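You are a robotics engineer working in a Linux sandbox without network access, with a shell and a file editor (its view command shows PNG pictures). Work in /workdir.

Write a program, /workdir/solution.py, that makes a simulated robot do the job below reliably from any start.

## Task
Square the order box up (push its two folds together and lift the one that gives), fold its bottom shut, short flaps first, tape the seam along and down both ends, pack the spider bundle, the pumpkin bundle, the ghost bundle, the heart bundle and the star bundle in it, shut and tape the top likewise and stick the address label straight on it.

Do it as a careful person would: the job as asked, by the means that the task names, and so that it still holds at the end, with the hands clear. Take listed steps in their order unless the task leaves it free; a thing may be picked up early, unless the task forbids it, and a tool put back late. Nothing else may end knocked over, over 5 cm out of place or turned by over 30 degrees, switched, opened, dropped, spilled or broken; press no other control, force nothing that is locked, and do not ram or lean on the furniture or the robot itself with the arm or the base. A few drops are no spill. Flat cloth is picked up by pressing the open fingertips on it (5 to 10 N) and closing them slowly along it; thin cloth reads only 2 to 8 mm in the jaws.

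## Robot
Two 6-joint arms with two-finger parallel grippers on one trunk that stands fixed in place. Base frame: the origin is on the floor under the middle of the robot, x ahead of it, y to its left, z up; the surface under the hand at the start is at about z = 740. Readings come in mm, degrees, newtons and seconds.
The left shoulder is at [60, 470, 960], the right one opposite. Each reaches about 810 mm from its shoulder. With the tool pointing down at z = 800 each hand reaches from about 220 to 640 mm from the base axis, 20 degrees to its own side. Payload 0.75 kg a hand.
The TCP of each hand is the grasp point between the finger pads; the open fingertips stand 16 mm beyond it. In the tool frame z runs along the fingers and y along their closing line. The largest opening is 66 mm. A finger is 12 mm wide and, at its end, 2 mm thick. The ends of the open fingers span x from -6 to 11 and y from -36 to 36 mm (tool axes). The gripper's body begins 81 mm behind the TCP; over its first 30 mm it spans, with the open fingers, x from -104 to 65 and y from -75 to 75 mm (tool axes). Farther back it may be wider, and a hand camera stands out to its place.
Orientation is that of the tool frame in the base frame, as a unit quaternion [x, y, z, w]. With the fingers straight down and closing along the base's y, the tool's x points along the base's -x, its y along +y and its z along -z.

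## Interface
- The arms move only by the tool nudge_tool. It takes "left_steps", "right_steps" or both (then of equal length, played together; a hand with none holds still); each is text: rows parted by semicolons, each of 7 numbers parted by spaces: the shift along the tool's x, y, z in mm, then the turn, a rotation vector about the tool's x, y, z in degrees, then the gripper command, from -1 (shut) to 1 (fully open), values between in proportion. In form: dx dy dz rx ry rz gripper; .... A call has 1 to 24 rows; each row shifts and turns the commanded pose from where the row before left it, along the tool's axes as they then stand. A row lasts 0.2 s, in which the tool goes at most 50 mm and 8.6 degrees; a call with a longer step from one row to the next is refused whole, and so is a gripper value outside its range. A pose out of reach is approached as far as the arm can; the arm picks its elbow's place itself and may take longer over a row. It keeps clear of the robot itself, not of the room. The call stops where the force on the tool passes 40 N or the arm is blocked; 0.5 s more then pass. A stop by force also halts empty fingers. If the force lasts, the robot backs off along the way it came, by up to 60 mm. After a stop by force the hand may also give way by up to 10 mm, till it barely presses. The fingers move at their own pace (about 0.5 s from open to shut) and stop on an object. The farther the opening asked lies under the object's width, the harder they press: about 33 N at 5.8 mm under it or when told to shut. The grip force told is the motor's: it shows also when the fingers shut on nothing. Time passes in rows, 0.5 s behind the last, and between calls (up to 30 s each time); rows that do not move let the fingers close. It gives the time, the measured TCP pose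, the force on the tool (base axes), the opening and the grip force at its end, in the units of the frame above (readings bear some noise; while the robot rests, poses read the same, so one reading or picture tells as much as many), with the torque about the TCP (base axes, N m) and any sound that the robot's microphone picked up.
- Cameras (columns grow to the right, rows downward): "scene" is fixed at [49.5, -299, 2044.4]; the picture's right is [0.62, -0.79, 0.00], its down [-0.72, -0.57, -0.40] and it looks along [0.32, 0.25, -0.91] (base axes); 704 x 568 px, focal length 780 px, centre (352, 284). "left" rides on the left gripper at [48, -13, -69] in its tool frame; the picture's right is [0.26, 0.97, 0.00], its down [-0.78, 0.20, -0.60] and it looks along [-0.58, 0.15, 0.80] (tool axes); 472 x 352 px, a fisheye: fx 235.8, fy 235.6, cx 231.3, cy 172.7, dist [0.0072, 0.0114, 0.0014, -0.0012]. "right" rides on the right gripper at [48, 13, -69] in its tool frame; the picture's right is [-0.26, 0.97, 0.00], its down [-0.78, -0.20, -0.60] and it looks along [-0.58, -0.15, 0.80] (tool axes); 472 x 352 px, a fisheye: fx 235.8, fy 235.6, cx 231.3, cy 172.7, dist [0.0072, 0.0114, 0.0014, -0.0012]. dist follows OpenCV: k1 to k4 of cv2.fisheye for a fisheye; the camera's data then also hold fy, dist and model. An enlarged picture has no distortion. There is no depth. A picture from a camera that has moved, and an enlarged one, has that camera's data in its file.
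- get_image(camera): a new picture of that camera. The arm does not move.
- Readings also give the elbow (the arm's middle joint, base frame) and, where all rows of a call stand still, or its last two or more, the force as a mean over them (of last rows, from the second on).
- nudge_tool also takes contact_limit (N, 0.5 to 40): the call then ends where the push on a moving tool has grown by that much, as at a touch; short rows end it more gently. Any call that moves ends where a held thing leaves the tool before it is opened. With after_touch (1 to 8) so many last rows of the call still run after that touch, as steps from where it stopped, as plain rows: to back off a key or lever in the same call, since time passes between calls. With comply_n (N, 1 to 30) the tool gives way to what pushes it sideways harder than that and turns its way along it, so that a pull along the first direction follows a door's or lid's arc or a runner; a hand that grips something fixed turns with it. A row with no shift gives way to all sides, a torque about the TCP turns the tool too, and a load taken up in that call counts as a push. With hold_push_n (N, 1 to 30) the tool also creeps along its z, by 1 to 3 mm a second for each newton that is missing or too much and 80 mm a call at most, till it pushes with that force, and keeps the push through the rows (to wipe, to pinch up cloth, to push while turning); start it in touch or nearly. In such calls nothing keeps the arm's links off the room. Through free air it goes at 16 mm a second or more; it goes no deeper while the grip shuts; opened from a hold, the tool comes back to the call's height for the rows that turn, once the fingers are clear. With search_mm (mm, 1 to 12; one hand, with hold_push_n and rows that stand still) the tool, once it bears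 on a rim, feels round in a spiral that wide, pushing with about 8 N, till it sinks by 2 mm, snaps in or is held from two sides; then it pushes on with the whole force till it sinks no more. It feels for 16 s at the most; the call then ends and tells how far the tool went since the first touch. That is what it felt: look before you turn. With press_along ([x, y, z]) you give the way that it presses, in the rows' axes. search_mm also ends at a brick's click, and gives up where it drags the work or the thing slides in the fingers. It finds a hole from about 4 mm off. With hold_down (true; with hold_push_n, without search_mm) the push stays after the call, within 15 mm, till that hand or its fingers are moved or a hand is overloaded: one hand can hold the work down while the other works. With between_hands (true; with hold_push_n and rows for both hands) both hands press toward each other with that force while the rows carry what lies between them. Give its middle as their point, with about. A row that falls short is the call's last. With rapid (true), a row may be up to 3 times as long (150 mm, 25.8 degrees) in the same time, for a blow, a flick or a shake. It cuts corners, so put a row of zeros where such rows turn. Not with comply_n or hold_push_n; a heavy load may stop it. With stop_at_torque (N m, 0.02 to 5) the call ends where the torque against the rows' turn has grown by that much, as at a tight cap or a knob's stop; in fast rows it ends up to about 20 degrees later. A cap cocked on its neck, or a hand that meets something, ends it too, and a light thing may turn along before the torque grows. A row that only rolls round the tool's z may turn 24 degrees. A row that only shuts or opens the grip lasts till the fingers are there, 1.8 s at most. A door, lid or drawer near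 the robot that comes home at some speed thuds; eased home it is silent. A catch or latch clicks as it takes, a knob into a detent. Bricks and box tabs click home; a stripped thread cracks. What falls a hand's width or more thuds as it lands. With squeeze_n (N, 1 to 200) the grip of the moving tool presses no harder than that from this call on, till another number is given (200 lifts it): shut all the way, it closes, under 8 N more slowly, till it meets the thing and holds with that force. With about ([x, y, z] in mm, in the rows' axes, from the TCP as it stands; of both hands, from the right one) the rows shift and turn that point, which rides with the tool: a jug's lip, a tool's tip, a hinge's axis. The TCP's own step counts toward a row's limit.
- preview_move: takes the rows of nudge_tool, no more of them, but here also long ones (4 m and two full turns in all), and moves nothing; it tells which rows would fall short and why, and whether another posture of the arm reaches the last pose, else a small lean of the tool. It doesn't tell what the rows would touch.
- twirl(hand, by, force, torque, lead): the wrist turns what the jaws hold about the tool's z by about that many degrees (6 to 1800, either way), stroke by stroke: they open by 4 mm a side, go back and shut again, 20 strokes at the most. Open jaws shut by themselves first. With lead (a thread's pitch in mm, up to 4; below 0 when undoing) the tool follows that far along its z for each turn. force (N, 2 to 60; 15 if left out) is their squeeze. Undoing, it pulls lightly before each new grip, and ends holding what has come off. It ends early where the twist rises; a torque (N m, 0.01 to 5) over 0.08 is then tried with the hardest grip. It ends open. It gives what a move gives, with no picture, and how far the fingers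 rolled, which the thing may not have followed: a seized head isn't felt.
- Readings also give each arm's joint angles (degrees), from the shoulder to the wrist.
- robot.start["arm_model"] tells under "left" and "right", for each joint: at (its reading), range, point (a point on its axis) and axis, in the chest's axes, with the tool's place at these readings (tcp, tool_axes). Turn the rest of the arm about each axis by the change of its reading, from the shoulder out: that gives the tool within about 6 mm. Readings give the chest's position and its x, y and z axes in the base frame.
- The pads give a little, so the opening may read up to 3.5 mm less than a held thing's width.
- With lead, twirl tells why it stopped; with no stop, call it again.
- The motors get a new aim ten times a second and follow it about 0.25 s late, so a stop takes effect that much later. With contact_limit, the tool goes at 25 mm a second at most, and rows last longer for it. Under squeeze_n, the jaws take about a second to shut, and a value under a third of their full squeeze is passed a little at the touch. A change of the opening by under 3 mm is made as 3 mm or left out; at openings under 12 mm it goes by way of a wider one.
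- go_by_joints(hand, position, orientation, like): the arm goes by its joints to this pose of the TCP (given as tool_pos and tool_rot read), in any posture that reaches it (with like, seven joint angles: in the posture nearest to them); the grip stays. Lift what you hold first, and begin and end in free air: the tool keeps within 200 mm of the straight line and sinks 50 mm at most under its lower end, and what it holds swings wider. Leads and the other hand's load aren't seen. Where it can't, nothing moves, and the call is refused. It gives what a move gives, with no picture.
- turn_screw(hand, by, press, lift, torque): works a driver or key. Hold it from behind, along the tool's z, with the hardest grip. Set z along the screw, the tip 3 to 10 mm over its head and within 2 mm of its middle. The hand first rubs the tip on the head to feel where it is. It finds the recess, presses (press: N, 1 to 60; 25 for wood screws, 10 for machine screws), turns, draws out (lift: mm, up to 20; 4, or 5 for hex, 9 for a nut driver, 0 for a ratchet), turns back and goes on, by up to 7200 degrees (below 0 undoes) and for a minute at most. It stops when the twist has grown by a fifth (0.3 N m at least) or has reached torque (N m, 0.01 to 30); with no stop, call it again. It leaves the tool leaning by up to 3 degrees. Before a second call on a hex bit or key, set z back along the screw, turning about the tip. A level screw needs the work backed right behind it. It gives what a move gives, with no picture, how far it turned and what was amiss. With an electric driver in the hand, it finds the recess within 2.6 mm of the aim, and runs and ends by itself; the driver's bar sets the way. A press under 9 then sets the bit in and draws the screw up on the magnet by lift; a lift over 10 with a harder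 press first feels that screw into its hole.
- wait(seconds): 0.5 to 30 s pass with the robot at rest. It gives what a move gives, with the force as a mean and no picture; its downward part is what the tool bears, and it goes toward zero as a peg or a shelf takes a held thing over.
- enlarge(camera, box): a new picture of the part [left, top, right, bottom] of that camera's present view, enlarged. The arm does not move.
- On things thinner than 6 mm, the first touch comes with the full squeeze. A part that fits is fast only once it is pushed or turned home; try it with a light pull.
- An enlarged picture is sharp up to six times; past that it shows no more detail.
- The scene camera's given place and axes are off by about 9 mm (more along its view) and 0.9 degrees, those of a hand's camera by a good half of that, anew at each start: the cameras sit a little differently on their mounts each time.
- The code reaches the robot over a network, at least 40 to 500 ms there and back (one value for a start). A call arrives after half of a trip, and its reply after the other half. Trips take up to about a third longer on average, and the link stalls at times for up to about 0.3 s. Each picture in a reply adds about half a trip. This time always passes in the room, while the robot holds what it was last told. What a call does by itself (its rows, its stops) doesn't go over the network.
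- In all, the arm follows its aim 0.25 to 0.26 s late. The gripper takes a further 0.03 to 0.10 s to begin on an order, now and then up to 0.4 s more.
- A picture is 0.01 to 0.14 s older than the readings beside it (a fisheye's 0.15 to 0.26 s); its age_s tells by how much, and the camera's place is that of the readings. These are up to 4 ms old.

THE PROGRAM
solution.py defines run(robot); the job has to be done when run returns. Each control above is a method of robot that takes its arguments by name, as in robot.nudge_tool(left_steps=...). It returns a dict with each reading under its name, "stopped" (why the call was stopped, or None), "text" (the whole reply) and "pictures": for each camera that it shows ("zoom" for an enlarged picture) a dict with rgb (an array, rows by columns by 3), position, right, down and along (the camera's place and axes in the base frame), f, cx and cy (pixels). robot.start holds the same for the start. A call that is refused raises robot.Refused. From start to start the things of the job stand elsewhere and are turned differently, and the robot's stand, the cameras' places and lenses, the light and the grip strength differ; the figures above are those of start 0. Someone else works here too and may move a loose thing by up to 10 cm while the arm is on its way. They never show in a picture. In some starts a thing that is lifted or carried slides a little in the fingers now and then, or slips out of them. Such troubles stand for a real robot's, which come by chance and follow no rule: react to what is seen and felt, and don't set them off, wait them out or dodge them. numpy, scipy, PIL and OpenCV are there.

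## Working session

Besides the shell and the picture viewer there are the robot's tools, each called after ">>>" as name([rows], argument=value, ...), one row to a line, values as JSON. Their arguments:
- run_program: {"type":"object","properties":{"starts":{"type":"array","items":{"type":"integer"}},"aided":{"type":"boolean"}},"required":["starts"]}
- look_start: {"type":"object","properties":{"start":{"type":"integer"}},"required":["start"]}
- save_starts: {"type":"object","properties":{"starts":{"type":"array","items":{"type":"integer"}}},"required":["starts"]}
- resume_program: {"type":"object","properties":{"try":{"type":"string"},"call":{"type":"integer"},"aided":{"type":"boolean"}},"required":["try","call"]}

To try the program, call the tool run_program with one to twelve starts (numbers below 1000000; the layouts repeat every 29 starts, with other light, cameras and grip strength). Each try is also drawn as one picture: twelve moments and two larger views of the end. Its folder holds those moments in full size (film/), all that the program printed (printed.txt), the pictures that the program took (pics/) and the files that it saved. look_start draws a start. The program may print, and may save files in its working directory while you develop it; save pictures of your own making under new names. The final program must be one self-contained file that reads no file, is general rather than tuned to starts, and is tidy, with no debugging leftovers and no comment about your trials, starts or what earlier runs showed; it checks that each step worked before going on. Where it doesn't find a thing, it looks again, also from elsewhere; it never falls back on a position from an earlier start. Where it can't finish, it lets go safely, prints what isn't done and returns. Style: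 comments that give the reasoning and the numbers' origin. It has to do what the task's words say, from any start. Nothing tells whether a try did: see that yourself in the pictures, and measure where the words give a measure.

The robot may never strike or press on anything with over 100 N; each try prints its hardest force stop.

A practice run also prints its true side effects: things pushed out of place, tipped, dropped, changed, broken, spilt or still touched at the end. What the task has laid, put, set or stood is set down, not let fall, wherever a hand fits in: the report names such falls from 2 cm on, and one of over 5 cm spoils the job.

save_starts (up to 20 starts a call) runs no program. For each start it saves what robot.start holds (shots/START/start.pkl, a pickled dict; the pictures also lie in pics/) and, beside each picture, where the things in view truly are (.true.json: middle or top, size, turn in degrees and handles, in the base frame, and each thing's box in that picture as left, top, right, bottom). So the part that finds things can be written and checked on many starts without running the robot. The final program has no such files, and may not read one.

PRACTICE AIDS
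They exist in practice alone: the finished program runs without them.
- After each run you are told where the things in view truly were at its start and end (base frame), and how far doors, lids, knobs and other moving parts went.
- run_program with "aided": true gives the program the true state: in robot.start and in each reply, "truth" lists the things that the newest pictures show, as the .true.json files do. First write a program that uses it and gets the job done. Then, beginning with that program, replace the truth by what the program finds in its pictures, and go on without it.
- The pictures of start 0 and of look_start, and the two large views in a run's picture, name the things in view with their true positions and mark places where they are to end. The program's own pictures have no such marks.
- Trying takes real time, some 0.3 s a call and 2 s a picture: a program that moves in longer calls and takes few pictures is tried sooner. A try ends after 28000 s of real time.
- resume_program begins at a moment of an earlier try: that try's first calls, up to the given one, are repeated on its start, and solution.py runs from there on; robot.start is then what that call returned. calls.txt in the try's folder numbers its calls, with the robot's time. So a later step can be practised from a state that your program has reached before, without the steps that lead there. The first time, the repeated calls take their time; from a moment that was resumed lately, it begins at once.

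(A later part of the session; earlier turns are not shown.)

```bash
cd /workdir; cat src/3_motion.py
```

```text
# ---------------------------------------------------------------- moving

# The joints are soft. From comparing commands with readings: each stays behind its command by a dead band
# (degrees), sags under the arm's weight (degrees), and gives way to a load by its stiffness (N m / rad).
DEAD_BAND = np.array([0.13, 0.92, 0.5, 0.2, 0.2, 0.35])
SAG = np.array([0.0, 0.85, 0.3, 0.0, 0.1, 0.0])
STIFFNESS = np.array([150.0, 265.0, 170.0, 70.0, 40.0, 12.0])
# Corners of a finger (tool axes, from the tip of its pad), to tell where it shows in its own camera.
FINGER_HULL = np.array([[x, y, z] for z, xs, back in ((1, (-7, 7), 4), (-46, (-9, 24), 22), (-64, (-10, 31), 42), (-101, (-12, 42), 50))
                        for x in xs for y in (-1, back)], float)
# A hand camera's place, and the middle of what it sees past the fingers (tool axes, from the fingertips).
CAMERA = {hand: (np.array([48, -13 * side, -85]), unit([-0.4, 0.1 * side, 0.9])) for hand, side in SIDE.items()}


class Row(NamedTuple):
    """One step of an arm: the pose meant, its joint readings, the lead over friction, and the pose commanded."""
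    aim: Pose
    joints: np.ndarray
    lead: np.ndarray
    command: Pose


class Arm:
    def __init__(self, hand, rig, reply):
        self.hand, self.rig = hand, rig
        self.carry(None)
        self.read(reply)
        self.restart(self.width)

    def carry(self, load, way_back=None, contact=ZERO):
        """Balls round what the hand holds, the poses that would lay it down again, and the point that it pushes with.
        Balls and point are in the tool's axes, from the fingertips."""
        self.load, self.way_back, self.contact = load, way_back, contact

    def read(self, reply):
        R = Rotation.from_quat(reply[self.hand + '_tool_rot']).as_matrix()
        q = np.delete(np.array(reply[self.hand + '_joint angles'], float), 2)
        # The pose is told more finely than the joints.
        fine = inverse(self.hand, Pose(reply[self.hand + '_tool_pos'] + TIP * R[:, 2], R))
        self.q = fine if fine is not None and np.abs(fine - q).max() < 0.3 else q
        self.width = reply[self.hand + '_width']
        self.force = np.array(reply[self.hand + '_wrist_force'], float)

    def restart(self, gap, sag=SAG):
        """Take the command, which is never told, to be what holds the arm where it is."""
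        self.sag = SAG.copy()
        self.row = Row(self.pose.but(gap=gap), self.q, np.zeros(6), forward(self.hand, self.q - sag))

    @property
    def pose(self):
        return self.rig.tool(self.hand, self.q)

    @property
    def point(self):
        """Where the point is that it pushes with."""
        return self.pose.p + self.pose.R @ self.contact

    @property
    def aim(self):
        """The last pose asked for, by the newest estimate of the rig."""
        return self.rig.tool(self.hand, self.row.joints).but(gap=self.row.aim.gap, push=self.row.aim.push)

    def balls(self, q=None, gap=None, bare=False):
        return balls(self.hand, (self.q if q is None else q) + self.rig.x[Rig.PART[self.hand][:6]],
                     self.row.aim.gap if gap is None else gap, None if bare else self.load)

    def reaches(self, *poses, degrees=5):
        joints = [self.rig.joints(self.hand, pose) for pose in poses]
        return all(spare(q) > degrees for q in joints) and (np.abs(np.diff(joints, axis=0)) < 120).all()

    def posture(self, pose):
        """The joint readings for a pose. Where the arm falls a little short, the hand leans about its contact."""
        for deg in range(16):
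            leaned = [pose.R @ turn(deg * heading(way)) for way in range(0, 360 if deg else 1, 20)]
            postures = [self.rig.joints(self.hand, Pose(pose.p + (pose.R - R) @ self.contact, R)) for R in leaned]
            q = max(postures, key=ease_of)
            if spare(q) > 2:
                lean_log(self.hand, deg, pose)
                return q
        raise OutOfReach(f'the {self.hand} hand cannot get to {pose.p.round()}')

    def gets_to(self, pose):
        try:
            return self.posture(pose) is not None
        except OutOfReach:
            return False

    def row_to(self, aim, last, q=None):
        """Command beyond the aim by the dead band, against the sag, and by what the push will bend the arm."""
        q = self.posture(aim) if q is None else q
        if np.abs(q - last.joints).max() > 90:
            raise OutOfReach(f'the {self.hand} hand cannot turn on to {aim.p.round()}')
        lead = np.clip(last.lead + 8 * (q - last.joints), -DEAD_BAND, DEAD_BAND)
        _, _, p, R = links(self.hand, q + 0.01 * np.eye(7, 6))
        point = p + R @ self.contact
        torque = (point[:6] - point[6]) @ aim.push / 1000 / math.radians(0.01)
        return Row(aim, q, lead, forward(self.hand, q + lead - self.sag + np.degrees(torque / STIFFNESS)))

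    def learn(self):
        """After a move through free air, what is left between aim and reading is sag. Over 10 N, something is in the way."""
        lag = self.pose.p - self.aim.p
        if self.force @ lag < 10 * norm(lag):
            self.sag = self.sag + 0.8 * (self.q - self.row.joints)
        if np.abs(self.sag - SAG).max() > 3.5:
            self.restart(self.row.aim.gap)


class Stopped(Trouble):
    """The robot ended a call early, by force or because something left the fingers."""


class Motion:
    """Both arms, moved in true coordinates."""

    def __init__(self, robot, rig):
        self.robot, self.rig = robot, rig
        self.arm = {hand: Arm(hand, rig, robot.start) for hand in HANDS}
        self.overview = View('scene', robot.start['pictures']['scene'])
        self.random = np.random.default_rng(0)
        self.heard = ''

    def call(self, name, **arguments):
        try:
            reply = getattr(self.robot, name)(**arguments)
        except self.robot.Refused as refusal:
            for arm in self.arm.values():
                arm.restart(arm.row.aim.gap)
            raise Trouble(f'a call was refused: {refusal}') from refusal
        self.heard += reply.get('heard') or ''
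        if 'left_tool_pos' in reply:
            for arm in self.arm.values():
                arm.read(reply)
        return reply

    def go(self, mm=25, deg=6, rest=0, touching=False, **paths):
        """Move one hand or both in straight lines through a pose or a list of poses, by so many mm and degrees a row."""
        paths = {hand: [path] if isinstance(path, Pose) else path for hand, path in paths.items()}
        rows = {hand: [self.arm[hand].row._replace(aim=self.arm[hand].aim)] for hand in paths}
        for goals in zip(*paths.values()):
            starts = [rows[hand][-1].aim for hand in paths]
            # A push grows by 5 N a row at the most.
            n = max(max(a.steps_to(b, mm, deg), math.ceil(norm(b.push - a.push) / 5)) for a, b in zip(starts, goals))
            for hand, a, b in zip(paths, starts, goals):
                for k in range(1, n + 1):
                    rows[hand].append(self.arm[hand].row_to(a.toward(b, k / n), rows[hand][-1]))
        self.play({hand: path[1:] + path[-1:] * rest for hand, path in rows.items()}, touching)

    def play(self, paths, touching):
        """Send rows, split where a step would pass the robot's limits of 50 mm and 8.6 degrees."""
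        steps, last = [], {hand: self.arm[hand].row for hand in paths}
        for rows in zip(*paths.values()):
            n = max(last[hand].command.steps_to(row.command, 45, 8.4) for hand, row in zip(paths, rows))
            steps += [{hand: row._replace(command=last[hand].command.toward(row.command, k / n))
                       for hand, row in zip(paths, rows)} for k in range(1, n + 1)]
            last = steps[-1]
        for first in range(0, len(steps), 24):
            text = {hand: [] for hand in paths}
            for step in steps[first:first + 24]:
                for hand, row in step.items():
                    a, b = self.arm[hand].row.command, row.command
                    shift = a.R.T @ (b.p - a.p - TIP * (b.R[:, 2] - a.R[:, 2]))
                    grip = np.clip(2 * row.aim.gap / OPEN - 1, -1, 1)
                    text[hand].append(' '.join(f'{v:.3f}' for v in (*shift, *turn_of(a.R.T @ b.R), grip)))
                    self.arm[hand].row = row
            reply = self.call('nudge_tool', **{hand + '_steps': '; '.join(rows) for hand, rows in text.items()})
            if reply['stopped']:
                for hand in paths:
                    self.arm[hand].restart(self.arm[hand].row.aim.gap, sag=0)
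                raise Stopped(reply['stopped'])
        if not touching:
            for hand in paths:
                self.arm[hand].learn()

    def settle(self, *hands, mm=1.5):
        """Take up what the last move through free air has left over. A joint that went too far backs off and comes
        again from the same side: turning it round would bring in its friction twice, and that is not known so well."""
        for _ in range(3):
            paths = {}
            for arm in (self.arm[hand] for hand in hands):
                if norm(arm.pose.p - arm.aim.p) > mm:
                    row, need = arm.row._replace(aim=arm.aim), arm.row.joints - arm.q
                    over = (row.lead * need < 0) & (np.abs(row.lead) > 0.7 * DEAD_BAND)
                    row = row._replace(lead=np.where(over, row.lead, np.clip(row.lead + 8 * need, -DEAD_BAND, DEAD_BAND)))
                    back = arm.row_to(row.aim, row, row.joints - 0.3 * over * np.sign(row.lead))
                    paths[arm.hand] = [back, back, *[arm.row_to(row.aim, back, row.joints)] * 2]
            if paths:
                self.play(paths, False)

    def feel_down(self, **poses):
        """From these poses, lower the hands by small steps until each bears on something. Friction alone shows as 3 N."""
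        for _ in range(9):
            self.go(mm=4, touching=True, **poses)
            poses = {hand: pose.moved(-2.5 * Z) for hand, pose in poses.items() if self.arm[hand].force[2] < 8}
            if not poses:
                return
        raise Trouble('the fingers meet nothing')

    def lag(self, *hands):
        """How far these hands are from their aims, at the most."""
        return max(norm(self.arm[hand].pose.p - self.arm[hand].aim.p) for hand in hands)

    def grip(self, **gaps):
        """Open or shut, and give the fingers their half second and the 0.4 s by which they may start late."""
        self.go(rest=3, touching=True, **{hand: self.arm[hand].aim.but(gap=gap) for hand, gap in gaps.items()})

    def clearances(self, hand, q, things, gap=None):
        """For each posture, the gaps from the arm to each of the things and, last, to the other arm."""
        middles, radii = self.arm[hand].balls(q, gap)
        others, other_radii = self.arm['right' if hand == 'left' else 'left'].balls()
        between = (norm(middles[..., None, :] - others) - other_radii).min(-1, keepdims=True) - 15
        return (np.concatenate([things.distances(middles), between], axis=-1) - radii[:, None])[..., :-3, :].min(-2)

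    def route(self, hand, goal, things, gap):
        """Joint postures from here to the goal that keep clear of the things: straight, else by one or two random stops."""
        start = self.arm[hand].row.joints
        ends = self.clearances(hand, np.array([start, goal]), things, gap)

        def line(a, b):
            return np.linspace(a, b, int(np.abs((b - a) / [2, 2, 2.5, 4, 4, 5]).max()) + 2)[1:]

        def clear(path, margin):
            """The margin is kept to each thing, but near the ends no more than these have to it."""
            away = [np.abs((path - end) * [1, 1, 1, 0.4, 0.5, 0.2]).max(1, keepdims=True) for end in (start, goal)]
            need = np.minimum(margin, np.minimum(ends[0] - 3 + away[0], ends[1] - 3 + away[1]))
            return (self.clearances(hand, path, things, gap) > need).all()

        def by(*stops):
            points = [start, *stops, goal]
            return np.vstack([line(a, b) for a, b in zip(points, points[1:])])

        def stop(near, scale):
            raised = near + scale * (self.random.normal(size=6) * [15, 10, 12, 20, 15, 20] + [0, -12, -8, 0, 0, 0])
            return np.clip(raised, RANGE[:, 0] + 5, RANGE[:, 1] - 5)

        if clear(by(), 25):
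            return by()
        for scale, margin in ((0.4, 25), (0.7, 25), (1, 25), (1.5, 25), (0.5, 12), (1, 12), (2, 12), (0.7, 3), (1.5, 3)):
            tries = [by(stop(start + (goal - start) * self.random.random(), scale)) for _ in range(25)]
            tries += [by(stop(start, scale), stop(goal, scale)) for _ in range(25)]
            for path in sorted(tries, key=len):
                if clear(path, margin):
                    if margin < 25: log('  margin', margin)
                    return path
        raise OutOfReach(f'the {hand} hand finds no free way')

    def travel(self, hand, pose, things, pace=2):
        """Go to a pose by the joints, round the things. The path has a posture every 2 degrees; pace of them make a row."""
        arm = self.arm[hand]
        gap = arm.row.aim.gap if pose.gap is None else pose.gap
        rows = [arm.row]
        for q in self.route(hand, arm.posture(pose), things, max(gap, arm.row.aim.gap))[::-pace][::-1]:
            rows.append(arm.row_to(self.rig.tool(hand, q).but(gap=gap), rows[-1], q))
        self.play({hand: rows[1:] + rows[-1:]}, False)

    def vantage(self, hand, target, distance, things, wish=None, steep=40):
        """A free pose whose camera looks down on the target, at least so steeply.

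        Of many drawn by lot it takes the one nearest to the wished wrist angles, else to the present posture.
        """
        camera, sight = CAMERA[hand]
        found = []
        for R in Rotation.random(3000, random_state=1).as_matrix():
            if (R @ sight)[2] < -sin(steep) and R[2, 2] < -0.3:
                pose = Pose(target - R @ (camera + distance * sight), R, OPEN)
                q = self.rig.joints(hand, pose)
                if spare(q) > 8:
                    cost = norm((q - self.arm[hand].q) * [2, 2, 2, 1, 1, 0.6]) if wish is None else norm(q[3:] - wish)
                    found.append((cost, q, pose))
        for _, q, pose in sorted(found, key=lambda item: item[0]):
            if self.clearances(hand, q, things, OPEN).min() > 30:
                return pose
        raise OutOfReach(f'the {hand} hand finds no place to look at {target.round()} from')

    def view(self, camera, around=None, masked=HANDS, bare=False):
        """A picture, with the robot's parts masked out and, unless bare, what it carries.
        Around a point, the scene camera's is enlarged to 520 mm."""
        if camera == 'scene' and around is not None:
            whole = self.overview
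            middle = whole.pixels(around, self.rig.eye(whole))
            half = 260 * whole.focal[0] / norm(around - whole.told.p) * np.array([1, 0.81])
            middle = np.clip(middle, half, whole.free.shape[::-1] - half)
            reply = self.call('enlarge', camera=camera, box=[round(v) for v in (*(middle - half), *(middle + half))])
        else:
            reply = self.call('get_image', camera=camera)
        view = View(camera, next(iter(reply['pictures'].values())))
        if camera != 'scene':
            arm = self.arm[camera]
            view.joints, read = arm.q, forward(camera, arm.q)
            view.play = 0.06 * norm(arm.aim.push)       # under a push the links flex beyond what the motors tell
            for side in (-1, 1):
                corners = (FINGER_HULL + [0, arm.width / 2, 0]) * [1, side, 1]
                edges = corners[:, None, None] + (corners[None, :, None] - corners[:, None, None]) * np.linspace(0, 1, 6)[:, None]
                view.hide(read.p + edges.reshape(-1, 3) @ read.R.T, 13)
            if arm.load is not None:
                view.hide_balls(read.p + arm.load[:, :3] @ read.R.T, arm.load[:, 3] + 8)
            view.free[view.rays(np.stack(np.indices(view.free.shape)[::-1], axis=-1)) @ view.told.R[:, 2] < cos(58)] = 0
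        view.eye = self.rig.eye(view)
        for hand in set(masked) - {camera}:
            middles, radii = self.arm[hand].balls(bare=bare)
            view.hide_balls(middles, radii + 14)
        return view
```

```bash
cd /workdir; cat src/4_things.py src/6_look.py
```

```text
# ---------------------------------------------------------------- the things on the table

def block(low, high):
    low, high = np.array(low, float), np.array(high, float)
    return (low + high) / 2, np.eye(3), (high - low) / 2


def standing(x, y, size, turns=(0,)):
    """Cuboids on the table, about (x, y) in a thing's own axes. Several turned ones make a drum."""
    return [(np.array([x, y, TABLE + size[2] / 2]), spin(2, deg), np.array(size) / 2) for deg in turns]


# Sizes as measured in the pictures, each in the thing's own level axes.
FLAT_BOX = Solids.of(standing(HALF_WIDE, 0, (370, 240, 12)))
BOARD = Solids.of(standing(0, 0, (190, 280, 13)))
BUNDLE_ZONE = Solids.of(standing(0, 0, (160, 256, 44)))
# The gun lies on its side, x from the handle to the roller. It is placed by the middle of its handle.
HANDLE = Solids.of([block((-60, -11, TABLE + 14), (60, 11, TABLE + 44))])
HUB = Solids.of(standing(129, 25.5, (72, 30, 57), (0, 45, 90, 135)))
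GUN = HANDLE.plus(Solids.of(standing(129, 25.5, (100, 42, 58), (0, 45, 90, 135)) + standing(205, -20, (85, 55, 58))
                            + standing(65, 15, (50, 50, 58))))
GUN_MIDDLE = 29.0       # the height of the handle's middle and of the tape's
# From the handle's middle: the roller, the orange parts (roll, roller and the tape between them), and balls round all.
ROLLER, ROLLER_RADIUS = np.array([235.0, -33.5, 0.0]), 12.0
TAPE = Solids.of([([129.5, 26.5, 0], spin(2, deg), (53, 10.5, 24)) for deg in np.arange(0, 180, 22.5)]
                 + [(ROLLER, spin(2, deg), (11.5, 5, 24)) for deg in (0, 45, 90, 135)] + [([202.7, 2.7, 0], spin(2, -61.7), (47, 0.5, 24))])
GUN_BALLS = np.array([[-45, 0, 0, 20], [0, 0, 0, 20], [45, 0, 0, 24], [129, 25.5, 0, 61], [190, -10, 0, 45], [225, -25, 0, 38]], float)
# The label lies on its feeder, x along it from the end that overhangs.
LABEL_HEIGHT = TABLE + 75
LABEL = Solids.of([block((-50, -31, LABEL_HEIGHT - 0.4), (50, 31, LABEL_HEIGHT + 0.4))])
HELD_LABEL = Solids.of([block((-14, -31, -0.4), (86, 31, 0.4))])       # from the fingertips that pinch it
FEEDER = Solids.of(standing(33, 0, (118, 120, 75)))

BOARD_TOP, BUNDLE_HEIGHT = TABLE + 13, 31.0


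class Bundle(NamedTuple):
    name: str
    closing: float      # the way in which it is narrow enough for the fingers: 0 along its paper band, 90 across
    length: float       # at right angles to that
    flat: float         # how far off its middle, across the band, its sides are parallel or notched
    slot: tuple         # its place in the box: column along the long walls, and far (1) or near (-1) row
    half: tuple         # the right half of its top's outline, as x, y, x, y ...
    only_right: tuple = ()

    @property
    def outline(self):
        half = np.reshape(self.half, (-1, 2))
        return np.vstack([np.reshape(self.half[:-4] + self.only_right + self.half[-4:], (-1, 2)), half[::-1] * [-1, 1]])


BUNDLES = (
    Bundle('spider', 90, 80, 0, (0, 1), (12, -27, 18, -19, 41, -19, 41, -2, 30, 2, 20, 1, 19, 3, 26, 9, 38, 7, 38, 10, 30, 15,
                                         18, 9, 13, 14, 18, 20, 28, 22, 26, 26, 16, 25, 9, 15)),
    Bundle('pumpkin', 0, 62, -8, (1, 1), (14, -30, 15, -25, 28, -18, 28, -2, 23, 9, 16, 16, 5, 18, 2, 30), (21, 20, 21, 26, 16, 23, 7, 23)),
    Bundle('ghost', 0, 65, -8, (-1, 1), (0, -25, 10, -32, 19, -25, 27, -30, 28, -3, 25, -1, 20, 19, 13, 28, 4, 32)),
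    Bundle('heart', 90, 61, 0, (1, -1), (0, -27, 4, -20, 23, -20, 23, -3, 29, 4, 30, 14, 24, 23, 16, 26, 9, 25, 0, 17)),
    Bundle('star', 0, 54, -7, (-1, -1), (0, -20, 18, -27, 17, -19, 21, -18, 21, -2, 29, 7, 10, 12, 0, 27)))

PLATE = block((-300, -900, 0), (172, 900, 838))         # the robot's own
FAR_SIDE = block((650, -200, 0), (1500, 1200, 1010))    # where the instruction cards stand
# On long ways the arms also keep above all that lies on the table, which is under 80 mm high.
ROOM = Solids.of([PLATE, FAR_SIDE, block((172, -1200, 0), (1500, 1200, TABLE + 80))])
# Where the hands' cameras first look for the board, the box, and the gun and the label.
LEFT_PART, MIDDLE_PART, RIGHT_PART = np.array([[440, 190, 770], [450, -100, 750], [470, -420, 780]], float)


def find_flat_box(views):
    plan = Plan(views, [450, -150, TABLE + 8], (640, 900), 3)
    return plan.best_match(card_like(plan.rgb), FLAT_BOX.footprints(), range(-177, 1, 3))


def find_board(views, box):
    """Other boards look much the same, but only this one is crowded with bright things narrower than 60 mm."""
    plan = Plan(views[:1], [450, 170, BOARD_TOP + BUNDLE_HEIGHT], (420, 700), 3)
    ground = cv2.morphologyEx(np.nan_to_num(plan.rgb[..., 0], nan=255), cv2.MORPH_OPEN, np.ones((20, 20)))
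    bright = ramp(np.nan_to_num(plan.rgb[..., 0]) / (ground + 8), 1.3, 1.8)
    crowded = cv2.minMaxLoc(cv2.GaussianBlur(bright, (0, 0), 25, borderType=cv2.BORDER_CONSTANT))[3]
    plan = Plan(views, [*plan.point(*crowded)[:2], BOARD_TOP], (480, 480), 3)
    image = np.where(box.distance(plan.points) < 12, 0, board_like(plan.rgb))
    return plan.best_match(image, BOARD.footprints(), range(-180, 0, 3), within=55)


def find_gun(views):
    plan = Plan(views, [430, -450, TABLE + 48], (560, 640), 3)
    return plan.best_match(red_like(plan.rgb), HANDLE.plus(HUB).footprints(), range(-90, 90, 3))


def find_label(views):
    plan = Plan(views, [600, -330, LABEL_HEIGHT], (400, 560), 2)
    return plan.best_match(paper_like(plan.rgb), LABEL.footprints(), range(-90, 90, 3))


def brightest(plan, channel, low=0.45, high=0.9):
    """Where a colour channel is the brightest within 20 mm, which holds in sun and shadow alike."""
    value = np.nan_to_num(plan.rgb[..., channel])
    near = np.ones((int(40 / plan.mm),) * 2, np.uint8)
    return ramp(value / (cv2.dilate(cv2.GaussianBlur(value, (0, 0), 2 / plan.mm), near) + 5), low, high)


def bundle_like(plan):
    """On the dark board, the tops are the brightest. The table is as bright as they are; there it is their warm
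    colour that tells, and their black sides."""
    if plan.origin[2] > TABLE + BUNDLE_HEIGHT + 8:
        return brightest(plan, 0)
    return brightest(plan, 0, 0.3, 0.7) * (0.3 + 0.7 * ramp(log_ratio(plan.rgb, 0, 2), 0.02, 0.14))


def refine_label(view, near, z):
    """Its place from a rough one; None if it is not there. In blue it stands out from card and tape, too.
    It scores over 0.7, and the empty feeder under 0.35."""
    plan = Plan([view], [*near[:2], z], (190, 190), 0.7)
    place, score = plan.best_match(brightest(plan, 2), LABEL.footprints(), near[2] + np.arange(-15, 15.1, 0.75), rim=4, depth=3)
    log('label', place, '%.2f' % score)
    return place if score > 0.45 else None


def find_bundles(views, bundles, middle, z, box=None):
    """Rough places and scores of these bundles, if their tops, bright in red, are at height z.
    They are much alike, so the surest match goes first, and its spot is then closed to the others. So is the box."""
    plan = Plan(views, [*middle[:2], z], (520, 680), 1.3)
    image, found, matches = brightest(plan, 0), {}, {}
    if box is not None:
        behind = np.isfinite(box.depth(views[0].eye.p, plan.points[::4, ::4] - views[0].eye.p))
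        image[cv2.resize(np.uint8(behind), image.shape[::-1]) > 0] = 0.5
    while len(found) < len(bundles):
        for bundle in set(bundles) - set(found) - set(matches):
            matches[bundle] = plan.best_match(image, [bundle.outline], range(0, 360, 5), rim=4, depth=4)
        best = max(matches, key=lambda bundle: matches[bundle][1])
        found[best], taken = matches[best], matches[best][0][:2]
        log('find', best.name, matches[best])
        image[norm(plan.points[..., :2] - taken) < 30] = 0.5
        matches = {bundle: match for bundle, match in matches.items() if norm(match[0][:2] - taken) > 45}
    return found


def refine_bundle(views, bundle, near, z, least=0.19):
    """Its place from a rough one; None if it is not there. The white ghost on the bright table scores as little as 0.24."""
    plan = Plan(views, [*near[:2], z], (190, 190), 0.7)
    place, score = plan.best_match(bundle_like(plan), [bundle.outline], near[2] + np.arange(-20, 21, 2), rim=4, depth=4, within=40)
    log('refine', bundle.name, place, '%.2f' % score)
    return place if score > least else None


def find_table_edge(views):
    """The x at which the table begins: the gap before it is darker all along."""
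    plan = Plan(views, [240, 0, TABLE], (240, 1000), 3)
    shade = np.log(plan.rgb.mean(-1) + 8)
    steps = np.nan_to_num(np.clip(shade[:, 3:] - shade[:, :-3], -0.3, 0.3)).sum(0)
    return plan.point(np.flatnonzero(steps > 0.6 * steps.max())[-1] + 0.5, 0)[0]


# ---------------------------------------------------------------- keeping track of the things

CAMERAS = (*HANDS, 'scene')


class Looking(Motion):
    """Knows where the things are, and takes the hands round them. Places are (x, y, yaw)."""

    def __init__(self, robot):
        super().__init__(robot, Rig())
        self.box = Box()
        self.table_edge = self.board = self.gun = self.label = None
        self.unpacked = list(BUNDLES)
        self.bundles = {}           # where they were seen: the place, and the height of the top

    @property
    def place(self):
        return self.rig.x[Rig.PART['box']]

    @place.setter
    def place(self, place):
        self.rig.x[Rig.PART['box']] = place

    @property
    def flat(self):
        return Site.of(self.place, TABLE)

    @property
    def top(self):
        return Site.of(self.place, self.box.middle(self.place)[2] + SHORT_HINGE)

    def things(self):
        return ROOM.plus(self.box.panels(self.place))

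    def neighbours(self):
        near, board = Solids.of([PLATE, FAR_SIDE]), BOARD.plus(BUNDLE_ZONE) if self.unpacked else BOARD
        for solids, place in ((board, self.board), (GUN, self.gun), (FEEDER.plus(LABEL), self.label)):
            near = near.plus(at_place(solids, place))
        return near

    def to(self, **poses):
        """Travel there, one hand after the other. If one still stands at the other's goal, it goes first."""
        def in_the_way(hand):
            return self.clearances(hand, self.arm[hand].posture(poses[hand]), Solids.of([PLATE]))[-1] < 10

        for hand in sorted(poses, key=in_the_way):
            self.travel(hand, poses[hand], self.things())

    def park(self, *hands):
        """Out to the sides, where the arms hide least from the scene camera."""
        for hand in hands:
            gap = OPEN if self.arm[hand].load is None else 0
            self.to(**{hand: Pose(np.array([270, 660 * SIDE[hand], 1000]), frame(-Z, y=Y), gap)})

    def look_from(self, hand, target, distance, **wishes):
        self.to(**{hand: self.vantage(hand, target, distance, self.things(), **wishes)})
        return self.view(hand)

    def glance(self, hand, target, distance, **wishes):
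        """The same, with the hand out of the other one's way afterward."""
        view = self.look_from(hand, target, distance, **wishes)
        self.park(hand)
        return view

    def box_views(self, *cameras):
        return [self.view(camera, self.box.middle(self.place)) for camera in cameras]

    def look(self, *cameras, **doubts):
        """Fit the box in pictures from these cameras; tells whether it was found."""
        return fit_box(self.rig, self.box, self.box_views(*cameras), **doubts).good

    def see(self, *cameras, **doubts):
        if not self.look(*cameras, **doubts):
            raise Trouble('the box does not look as it should')

    def approach(self, poses, *cameras, **doubts):
        """Bring hands near the box and look at it from there, also with these other cameras.
        If it has been moved meanwhile, go after it."""
        for _ in range(3):
            planned, goals = self.place, poses()
            self.to(**goals)
            self.see(*goals, *cameras, 'scene', moved=(6, 2), **doubts)
            if norm(self.place - planned) < 20:
                return
        raise Trouble('the box does not stay where it is')

    def find_box(self, shapes):
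        """Look anew from all sides, and take whichever of these shapes of the box fits best."""
        self.park(*HANDS)
        views = [self.view('scene')]
        for hand in (hand for hand in HANDS if self.arm[hand].load is None):
            views.append(self.glance(hand, self.box.middle(self.place), 380))
        for moved in ((60, 15), (220, 45)):
            found = []
            for shape in shapes:
                rig, box = copy.deepcopy((self.rig, self.box))
                vars(box).update(shape)
                for view in views:
                    view.eye = rig.eye(view)
                fit = fit_box(rig, box, views, moved=moved, shear=8, flaps=8)
                if fit.good:
                    found.append((fit.share - fit.surprise / 500, rig.x, rig.covariance, box))
            if found:
                _, self.rig.x, self.rig.covariance, self.box = max(found, key=lambda item: item[0])
                say('found', self.place, vars(self.box))
                return
        raise Trouble('the box is not to be found')

    def seek(self, name, find, least, hand, target, views=None):
        """What find makes of the views, once its score is at least that. Till then, add views from round the target."""
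        if views is None:
            self.park(*HANDS)
            views = [self.view('scene')]
        shifts = [ZERO, 120 * Y, -120 * Y, 90 * X]
        while True:
            found, score = find(views)
            log('seek', name, len(found) if isinstance(found, dict) else found, '%.2f' % score)
            if score >= least:
                return found
            if not shifts:
                raise Trouble(f'the {name} is not to be found')
            with contextlib.suppress(OutOfReach):
                views = [*views, self.glance(hand, target + shifts.pop(0), 400, steep=65)]

    def seek_gun(self, views=None):
        self.gun = self.seek('tape gun', find_gun, 0.4, 'right', RIGHT_PART, views)

    def seek_label(self, views=None):
        self.label = self.seek('label', find_label, 0.5, 'right', RIGHT_PART, views)

    def survey(self):
        """Find the things. The flat box, seen from very different postures, measures the arms' errors on the way."""
        self.place = *MIDDLE_PART[:2], -90
        self.place = self.seek('flat box', find_flat_box, 0.45, 'right', MIDDLE_PART)
        overview, sides = self.view('scene'), {}
        self.look('scene', shear=0.1, flaps=0.3, tilt=0.2)
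        for hand, part in zip(HANDS, (LEFT_PART, RIGHT_PART)):
            views = [self.look_from(hand, self.box.middle(self.place), distance, wish=wish) for wish, distance in (
                ((50, 60, 90), 420), ((-40, 40, -80), 330), ((0, 90, 0), 380), ((-60, 80, 40), 330))]
            sides[hand] = self.look_from(hand, part, 400, steep=65)
            self.rig.see_fingers([*views, sides[hand]])
            for view in views:
                view.eye = self.rig.eye(view)
                fit_box(self.rig, self.box, [view], shear=0.1, flaps=0.3, tilt=0.2)
            if hand == 'left':
                self.park(hand)
        for view in (overview, *sides.values()):
            view.eye = self.rig.eye(view)
        self.table_edge = find_table_edge([overview])
        self.board = self.seek('picking board', lambda views: find_board(views, self.box.panels(self.place)), 0.25,
                               'left', LEFT_PART, [overview, sides['left']])
        self.seek_gun([overview, sides['right']])
        self.seek_label([overview, sides['right']])

    def tape_at(self, views, spots):
        """For spots (u, z) on the tape's line round the box: by how much they are more orange than the card 45 mm to
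        the side, in the view that shows it best. Tape gives 0.4 or more; a spot that no view shows gives NaN."""
        points = np.array([[self.top.at(u, e, z) for u, z in spots] for e in (-12, 12, -45, 45)])
        hues = [log_ratio(view.sample(view.pixels(points)), 0, 2) for view in views]
        lead = np.fmax.reduce([np.fmax(*hue[:2]) - np.fmax(*hue[2:]) for hue in hues])
        log('tape', (10 * lead).round())
        return lead
```

```bash
cd /workdir; cat src/5_poses.py
```

```text
# ---------------------------------------------------------------- where the hands go, in the box's own terms

class Site(NamedTuple):
    """A point of the box, with u along its long walls (to the robot's right) and e across (away from the robot)."""
    c: np.ndarray
    u: np.ndarray
    e: np.ndarray

    @staticmethod
    def of(place, z):
        return Site(np.array([*place[:2], z]), heading(place[2]), heading(place[2] + 90))

    def at(self, u, e, z):
        return self.c + u * self.u + e * self.e + z * Z

    def moved(self, shift):
        return self._replace(c=self.c + shift)


def on_flat_box(place, hand, u, e, lean, shear=0):
    """Shut fingertips on a spot of the flat box, which swings up if that stands open by some shear.
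    The wrist leans toward its shoulder as far as the reach asks for."""
    radius = min(u + HALF_LONG, 2 * HALF_WIDE)
    spot = Site.of(place, TABLE).at(u - radius * (1 - cos(shear)), e, 9 + radius * sin(shear))
    back = unit(level(SHOULDER[hand] - spot))
    return Pose(spot, frame(leaning((back, lean)), x=back), 0)


OUTER_TIP = -OPEN / 2 * Y


def at_rising_fold(flat, shear, lean, push=ZERO):
    """The right hand open, with the edge of its outer fingertip in the notch between the two walls' edges, and the
    wrist leaning outward by so much. Past square it also leans toward the robot, for the reach."""
    R = frame(leaning((flat.u, lean), (-flat.e, np.interp(shear, (96, 125), (0, 20)))), y=-flat.u)
    notch = flat.at(HALF_LONG + 2 * HALF_WIDE * cos(shear), 0, CARD + 2 * HALF_WIDE * sin(shear))
    return Pose(notch - R @ OUTER_TIP, R, OPEN, push)


def at_fold(flat, hand, out, up, push=0):
    """A fingertip at a fold of the flat box. It leans outward, so that an edge bears on the fold, which that can turn
    on: a flat pad would hold it shut."""
    if hand == 'right':
        return at_rising_fold(flat, 0, 22, -push * flat.u).moved(out * flat.u + (up - CARD) * Z)
    return Pose(flat.at(-HALF_LONG - out, 0, up), frame(leaning((-flat.u, 27.5)), y=-flat.u), 0, push * flat.u)


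DIP = 15


def on_upper_flap(middle, rolled, depth, dip, slant):
    """Fingers over and under the lying tube's upper near flap, with the tube rolled by so much toward standing.
    They dip, which keeps the hand off the robot's plate and bends the flap up, and they come in at a slant."""
    roll = turn(-rolled * middle.u)
    way = turn(-dip * middle.u) @ (middle.e * cos(slant) - middle.u * sin(slant))
    spot = -(LONG_HINGE + FLAP - depth) * middle.e + (HALF_WIDE + CARD / 2 + 42 * sin(dip)) * Z
    return Pose(middle.c + roll @ spot, roll @ frame(way, y=turn(-dip * middle.u) @ -Z))


def standing_up(middle, stand, slant, t):
    """The hand at that flap, the part t of the way from where the tube's middle lies to 40 mm over where it shall stand."""
    site = Site.of(middle + (stand - middle) * t, TABLE + (LONG_HINGE + FLAP - 1.5) * sin(90 * t) + (HALF_WIDE + CARD) * cos(90 * t) + 40)
    return on_upper_flap(site, 90 * t, 30, DIP - (DIP + 8) * t, slant)


def astride_short_flaps(top, angle, radius):
    """Fingers on both sides of each short flap, both flaps leaning toward the left by that angle."""
    way = Z * cos(angle) - top.u * sin(angle)
    return {hand: Pose(top.at(-side * (HALF_LONG + CARD / 2), 0, 0) + radius * way, frame(-way, x=-top.e))
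            for hand, side in SIDE.items()}


def on_short_flap(top, hand, angle, off=0):
    """A shut fingertip on the outside of a short flap, or so far off it. The hand leans away from the other one and
    toward the robot, which keeps its rail and second camera off the long flaps. The push is the crease's: it bends
    with 16 N mm a degree, and by 35 degrees it has begun to yield."""
    inward = top.u * SIDE[hand]
    radius = np.interp(angle, (60, 110), (50, 40))
    way, face = Z * cos(angle) + inward * sin(angle), Z * sin(angle) - inward * cos(angle)
    force = 0 if off else np.interp(angle, (30, 60, 130), (0, 4, 9))
    return Pose(top.at(-SIDE[hand] * (HALF_LONG + CARD / 2), 28, 0) + radius * way + (5 + off) * face,
                frame(leaning((-inward, np.interp(angle, (0, 40), (35, 17))), (-top.e, 18)), x=-top.e), 0, -force * face)


def between_short_flaps(top, up, gap):
    """Fingers in the gap between the short flaps: opened there, their backs hold both flaps down.
    The lean takes the rail out of the left finger's way."""
    return Pose(top.at(-1, 3, up), frame(leaning((top.u, 8)), x=-top.e), gap)


def over_long_flap(top, hand, angle, up=0, force=0, slant=32):
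    """A shut finger laid from outside over a long flap's edge: the far one for the left hand, the near one for the
    right. Pressed down, its sloping back sends the flap inward, and the push goes into the table instead of tipping
    the light box. Both hands work at the left end, which is the one that the left hand reaches."""
    side, slope, over = SIDE[hand], np.interp(angle, (30, 42), (10, 15)), 22
    along = -92 if hand == 'left' else -55
    ahead = spin(2, slant) @ (-side * top.e)
    way, under = ahead * cos(slope) - Z * sin(slope), -ahead * sin(slope) - Z * cos(slope)
    edge = top.at(along, side * (HALF_WIDE + CARD / 2 - FLAP * sin(angle)), CARD + FLAP * cos(angle) + up)
    return Pose(edge + over * way - (2 + 0.44 * over) * under, frame(way, x=side * np.cross(ahead, Z)), 0, -force * Z)


def on_long_flap(top, hand, angle, off=0, force=0):
    """A shut fingertip on the outside of that flap, or so far off it. It stays on one spot, since rubbing would drag
    the box. The hands face each other, or they would turn the box between them, and they lean apart."""
    out = SIDE[hand] * top.e
    way, face = Z * cos(angle) - out * sin(angle), Z * sin(angle) + out * cos(angle)
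    R = frame(leaning((out, 36), (-top.u, 25)) if hand == 'left' else leaning((out, 21), (top.u, 6)), x=-top.u)
    return Pose(top.at(-55, 0, CARD) + (HALF_WIDE + CARD / 2) * out + 55 * way + (5 + off) * face, R, 0, -force * face)


def across_seam(top, up, force=0):
    """The open left fingers on both long flaps, leaning back so that the gun can come near."""
    return Pose(top.at(-20, 0, 8 + up), frame(leaning((-top.u, 42)), x=-Z), OPEN, -force * Z)


def beside_seam(top, up, force=0):
    """The open left fingers on the far long flap, leaning away from the gun's way."""
    return Pose(top.at(-10, 56, 6 + up), frame(leaning((top.e, 38), (-top.u, 15)), x=-top.e), OPEN, -force * Z)


def at_handle(gun, up=0, twist=0):
    """Fingers at the gun's handle, as near to the heavy roll as they fit, and twisted by so much against it."""
    return Pose(Site.of(gun, TABLE + 5).at(32, 0, up), frame(-Z, x=heading(gun[2] + twist)))


def over_gun(gun, twist):
    """The right camera on the gun's handle and roll."""
    pose = at_handle(gun, 190, twist)
    return Pose(pose.p - 20 * pose.R[:, 0], pose.R @ spin(1, 25), 54)


# Lifted, the gun swings in the fingers until its handle lies against the hand: its pose in the tool's axes.
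HANG = 47.5
HANGING = Pose(np.array([-11, 1, -47.0]), np.array([[cos(HANG), 0, sin(HANG)], [0, -1, 0], [sin(HANG), 0, -cos(HANG)]]).T)


def gun_balls(grasp):
    return np.column_stack([grasp.p + GUN_BALLS[:, :3] @ grasp.R.T, GUN_BALLS[:, 3]])


def with_roller(top, grasp, u, z, lean=8, force=0):
    """The pose that has the roller's axis at (u, z) from the middle of the shut flaps' surface. The handle stands up
    from it and leans by so much toward the left, which is the way that the gun goes."""
    gun = np.column_stack([top.u * sin(lean) - Z * cos(lean), top.u * cos(lean) + Z * sin(lean), -top.e])
    R = gun @ grasp.R.T
    return Pose(top.at(u, 0, 1.5 * CARD + z) - R @ (grasp.p + grasp.R @ ROLLER), R, 0, -force * Z)


def laying_gun(gun, hang, twist):
    """The hand on its arc about the gun's nose, which rests on the table while the gun swings back to level."""
    reach = ROLLER[0] - 32
    return at_handle(gun, reach * sin(hang), twist).moved(reach * (1 - cos(hang)) * heading(gun[2] + twist))


def facing_end(top, hand):
    """The hand's camera on the end wall at its side."""
    out = -SIDE[hand] * top.u
    return Pose(top.c + (HALF_LONG + 70) * out + 25 * Z, frame(leaning((unit(level(SHOULDER[hand] - top.c)), 8)), x=out), OPEN)


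# The box's outer corner from its middle, and the angle of the diagonal to its length.
CORNER = np.array([HALF_LONG, HALF_WIDE]) + CARD
DIAGONAL = yaw_of(CORNER)


def at_corners(site, slope=50, rolled=0, out=0, force=0):
    """Open fingers astride the far left and the near right corner: only the pads have any grip on the card.

    The box is rolled by so much about that diagonal. The hands swing about their fingertips meanwhile, so that they
    slope down to it before the half turn and after it.
    """
    diagonal, way = heading(yaw_of(site.u) - DIAGONAL), heading(yaw_of(site.u) - 50)
    roll, slope = turn(rolled * diagonal), slope * cos(rolled)
    tips = OPEN / 2 * (sin(50) * site.u - cos(50) * site.e) - (4 + out) * way
    return {hand: Pose(site.c - side * (norm(CORNER) * diagonal - roll @ tips),
                       roll @ frame(side * way * cos(slope) - Z * sin(slope), x=Z), OPEN, side * force * diagonal)
            for hand, side in SIDE.items()}


def turning_over(old, new):
    """The way on which the box is lifted from one place, rolled over and landed at another, as (site, slope, rolled).

    The corners are taken about where it balances, 99 mm up before and 67 mm up after. It rolls where both hands have
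    the most play in their joints, and so high that its flaps, which swing 173 mm wide, pass over the things.
    """
    start, high, end = np.r_[old, TABLE + 99], np.array([385, -105, -60, TABLE + 245]), np.r_[new + [0, 0, 2 * DIAGONAL], TABLE + 67]
    path = [(start + (high - start) * [t, t, t, min(1, 2 * t + 0.2)], 0) for t in np.linspace(0, 1, 9)]
    path += [(high, rolled) for rolled in range(10, 181, 10)]
    path += [(high + (end - high) * [t, t, t, 0.8 * t * t], 180) for t in np.linspace(0, 1, 9)[1:]] + [(end, 180)]
    return [(Site.of(at[:3], at[3]), 32 if rolled < 90 else 52, rolled) for at, rolled in path]


# The hand is 169 mm broad across its two cameras and the box 150. So it goes in with its closing line along the box,
# leaning so far toward the small camera that the large one stays above the flaps. It takes a bundle leaning alike.
PACKING_LEAN, GRIP_DEPTH = 24, 13


def at_bundle(site, lean, tilt=0, depth=GRIP_DEPTH):
    """Fingers that close along u on a bundle whose top is at the site. The wrist leans toward e, and tilts toward u.
    The tips go past the site so far that the middle of what the leaning pads touch is at it."""
    R = turn(tilt * site.e) @ frame(leaning((site.e, lean)), x=site.e)
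    return Pose(site.at(0, -depth / 2 * sin(lean) / cos(lean) - 2, -depth), R, OPEN)


def on_bundle(bundle, place, z, flip, lean=PACKING_LEAN, **how):
    """The same for a bundle at its place, where it gives the best hold; flip (0 or 180) turns the hand round."""
    return at_bundle(Site.of(place + [0, 0, bundle.closing + flip], z), lean, **how).moved(bundle.flat * heading(place[2] + 90))


def in_slot(place, bundle, flip=0):
    """A bundle's lowest edge 5 mm over the box's floor, and 6 mm or more from the long wall.
    At the ends the hand tilts, for its rail to clear the short wall."""
    column, row = bundle.slot
    tilt = 21 * column * row
    middle = Site.of(place, 0).at(62 * column, row * min(35, HALF_WIDE - 6 - bundle.length / 2), 0)
    return on_bundle(bundle, np.r_[middle[:2], place[2] + 90 + 90 * row - bundle.closing - flip],
                     TABLE + 2 * CARD + 5 + BUNDLE_HEIGHT + 26 * abs(sin(tilt)), flip, tilt=tilt).but(gap=0)


def watching(target):
    """The left camera on a target, from where the hand is out of the right one's way."""
    p = np.array([330, 270, 1000.0])
    return Pose(p, frame(unit(target - p) + 0.3 * Z, x=Z), OPEN)


def by_short_flaps(top, up=0, bent=True):
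    """Fingers on both short flaps, to carry the open box. The left hand leans out toward its far-off arm, and bends
    its flap that way once it has it."""
    upright = astride_short_flaps(top, 0, 48 + up)
    left = astride_short_flaps(top, 25, 48)['left'].moved(up * Z)
    return {**upright, 'left': left if bent else left.but(p=upright['left'].p - 6 * top.u)}


def pinching(label, u, up, gap=0, askew=0):
    """Fingers over and under a label, u from its middle along its length, if it lies by so much askew in them.
    They slope by 25 degrees, which lifts the rail off what is below."""
    return Pose(label.at(u, 0, up), spin(2, -askew) @ frame(label.u * cos(25) - Z * sin(25), y=Z), gap)


def label_site(top):
    """As the leaflet shows it: along the seam and beside it. The right hand brings it from the right."""
    return Site(top.at(0, 37, 1.5 * CARD), -top.u, -top.e)


def on_label(label, u, e, up=0, force=0):
    """The shut left fingers, leaning so far that only their slick side rubs on the label."""
    return Pose(label.at(u, e, 2 + up), frame(leaning((label.u, 35)), y=label.u), 0, -force * Z)
```

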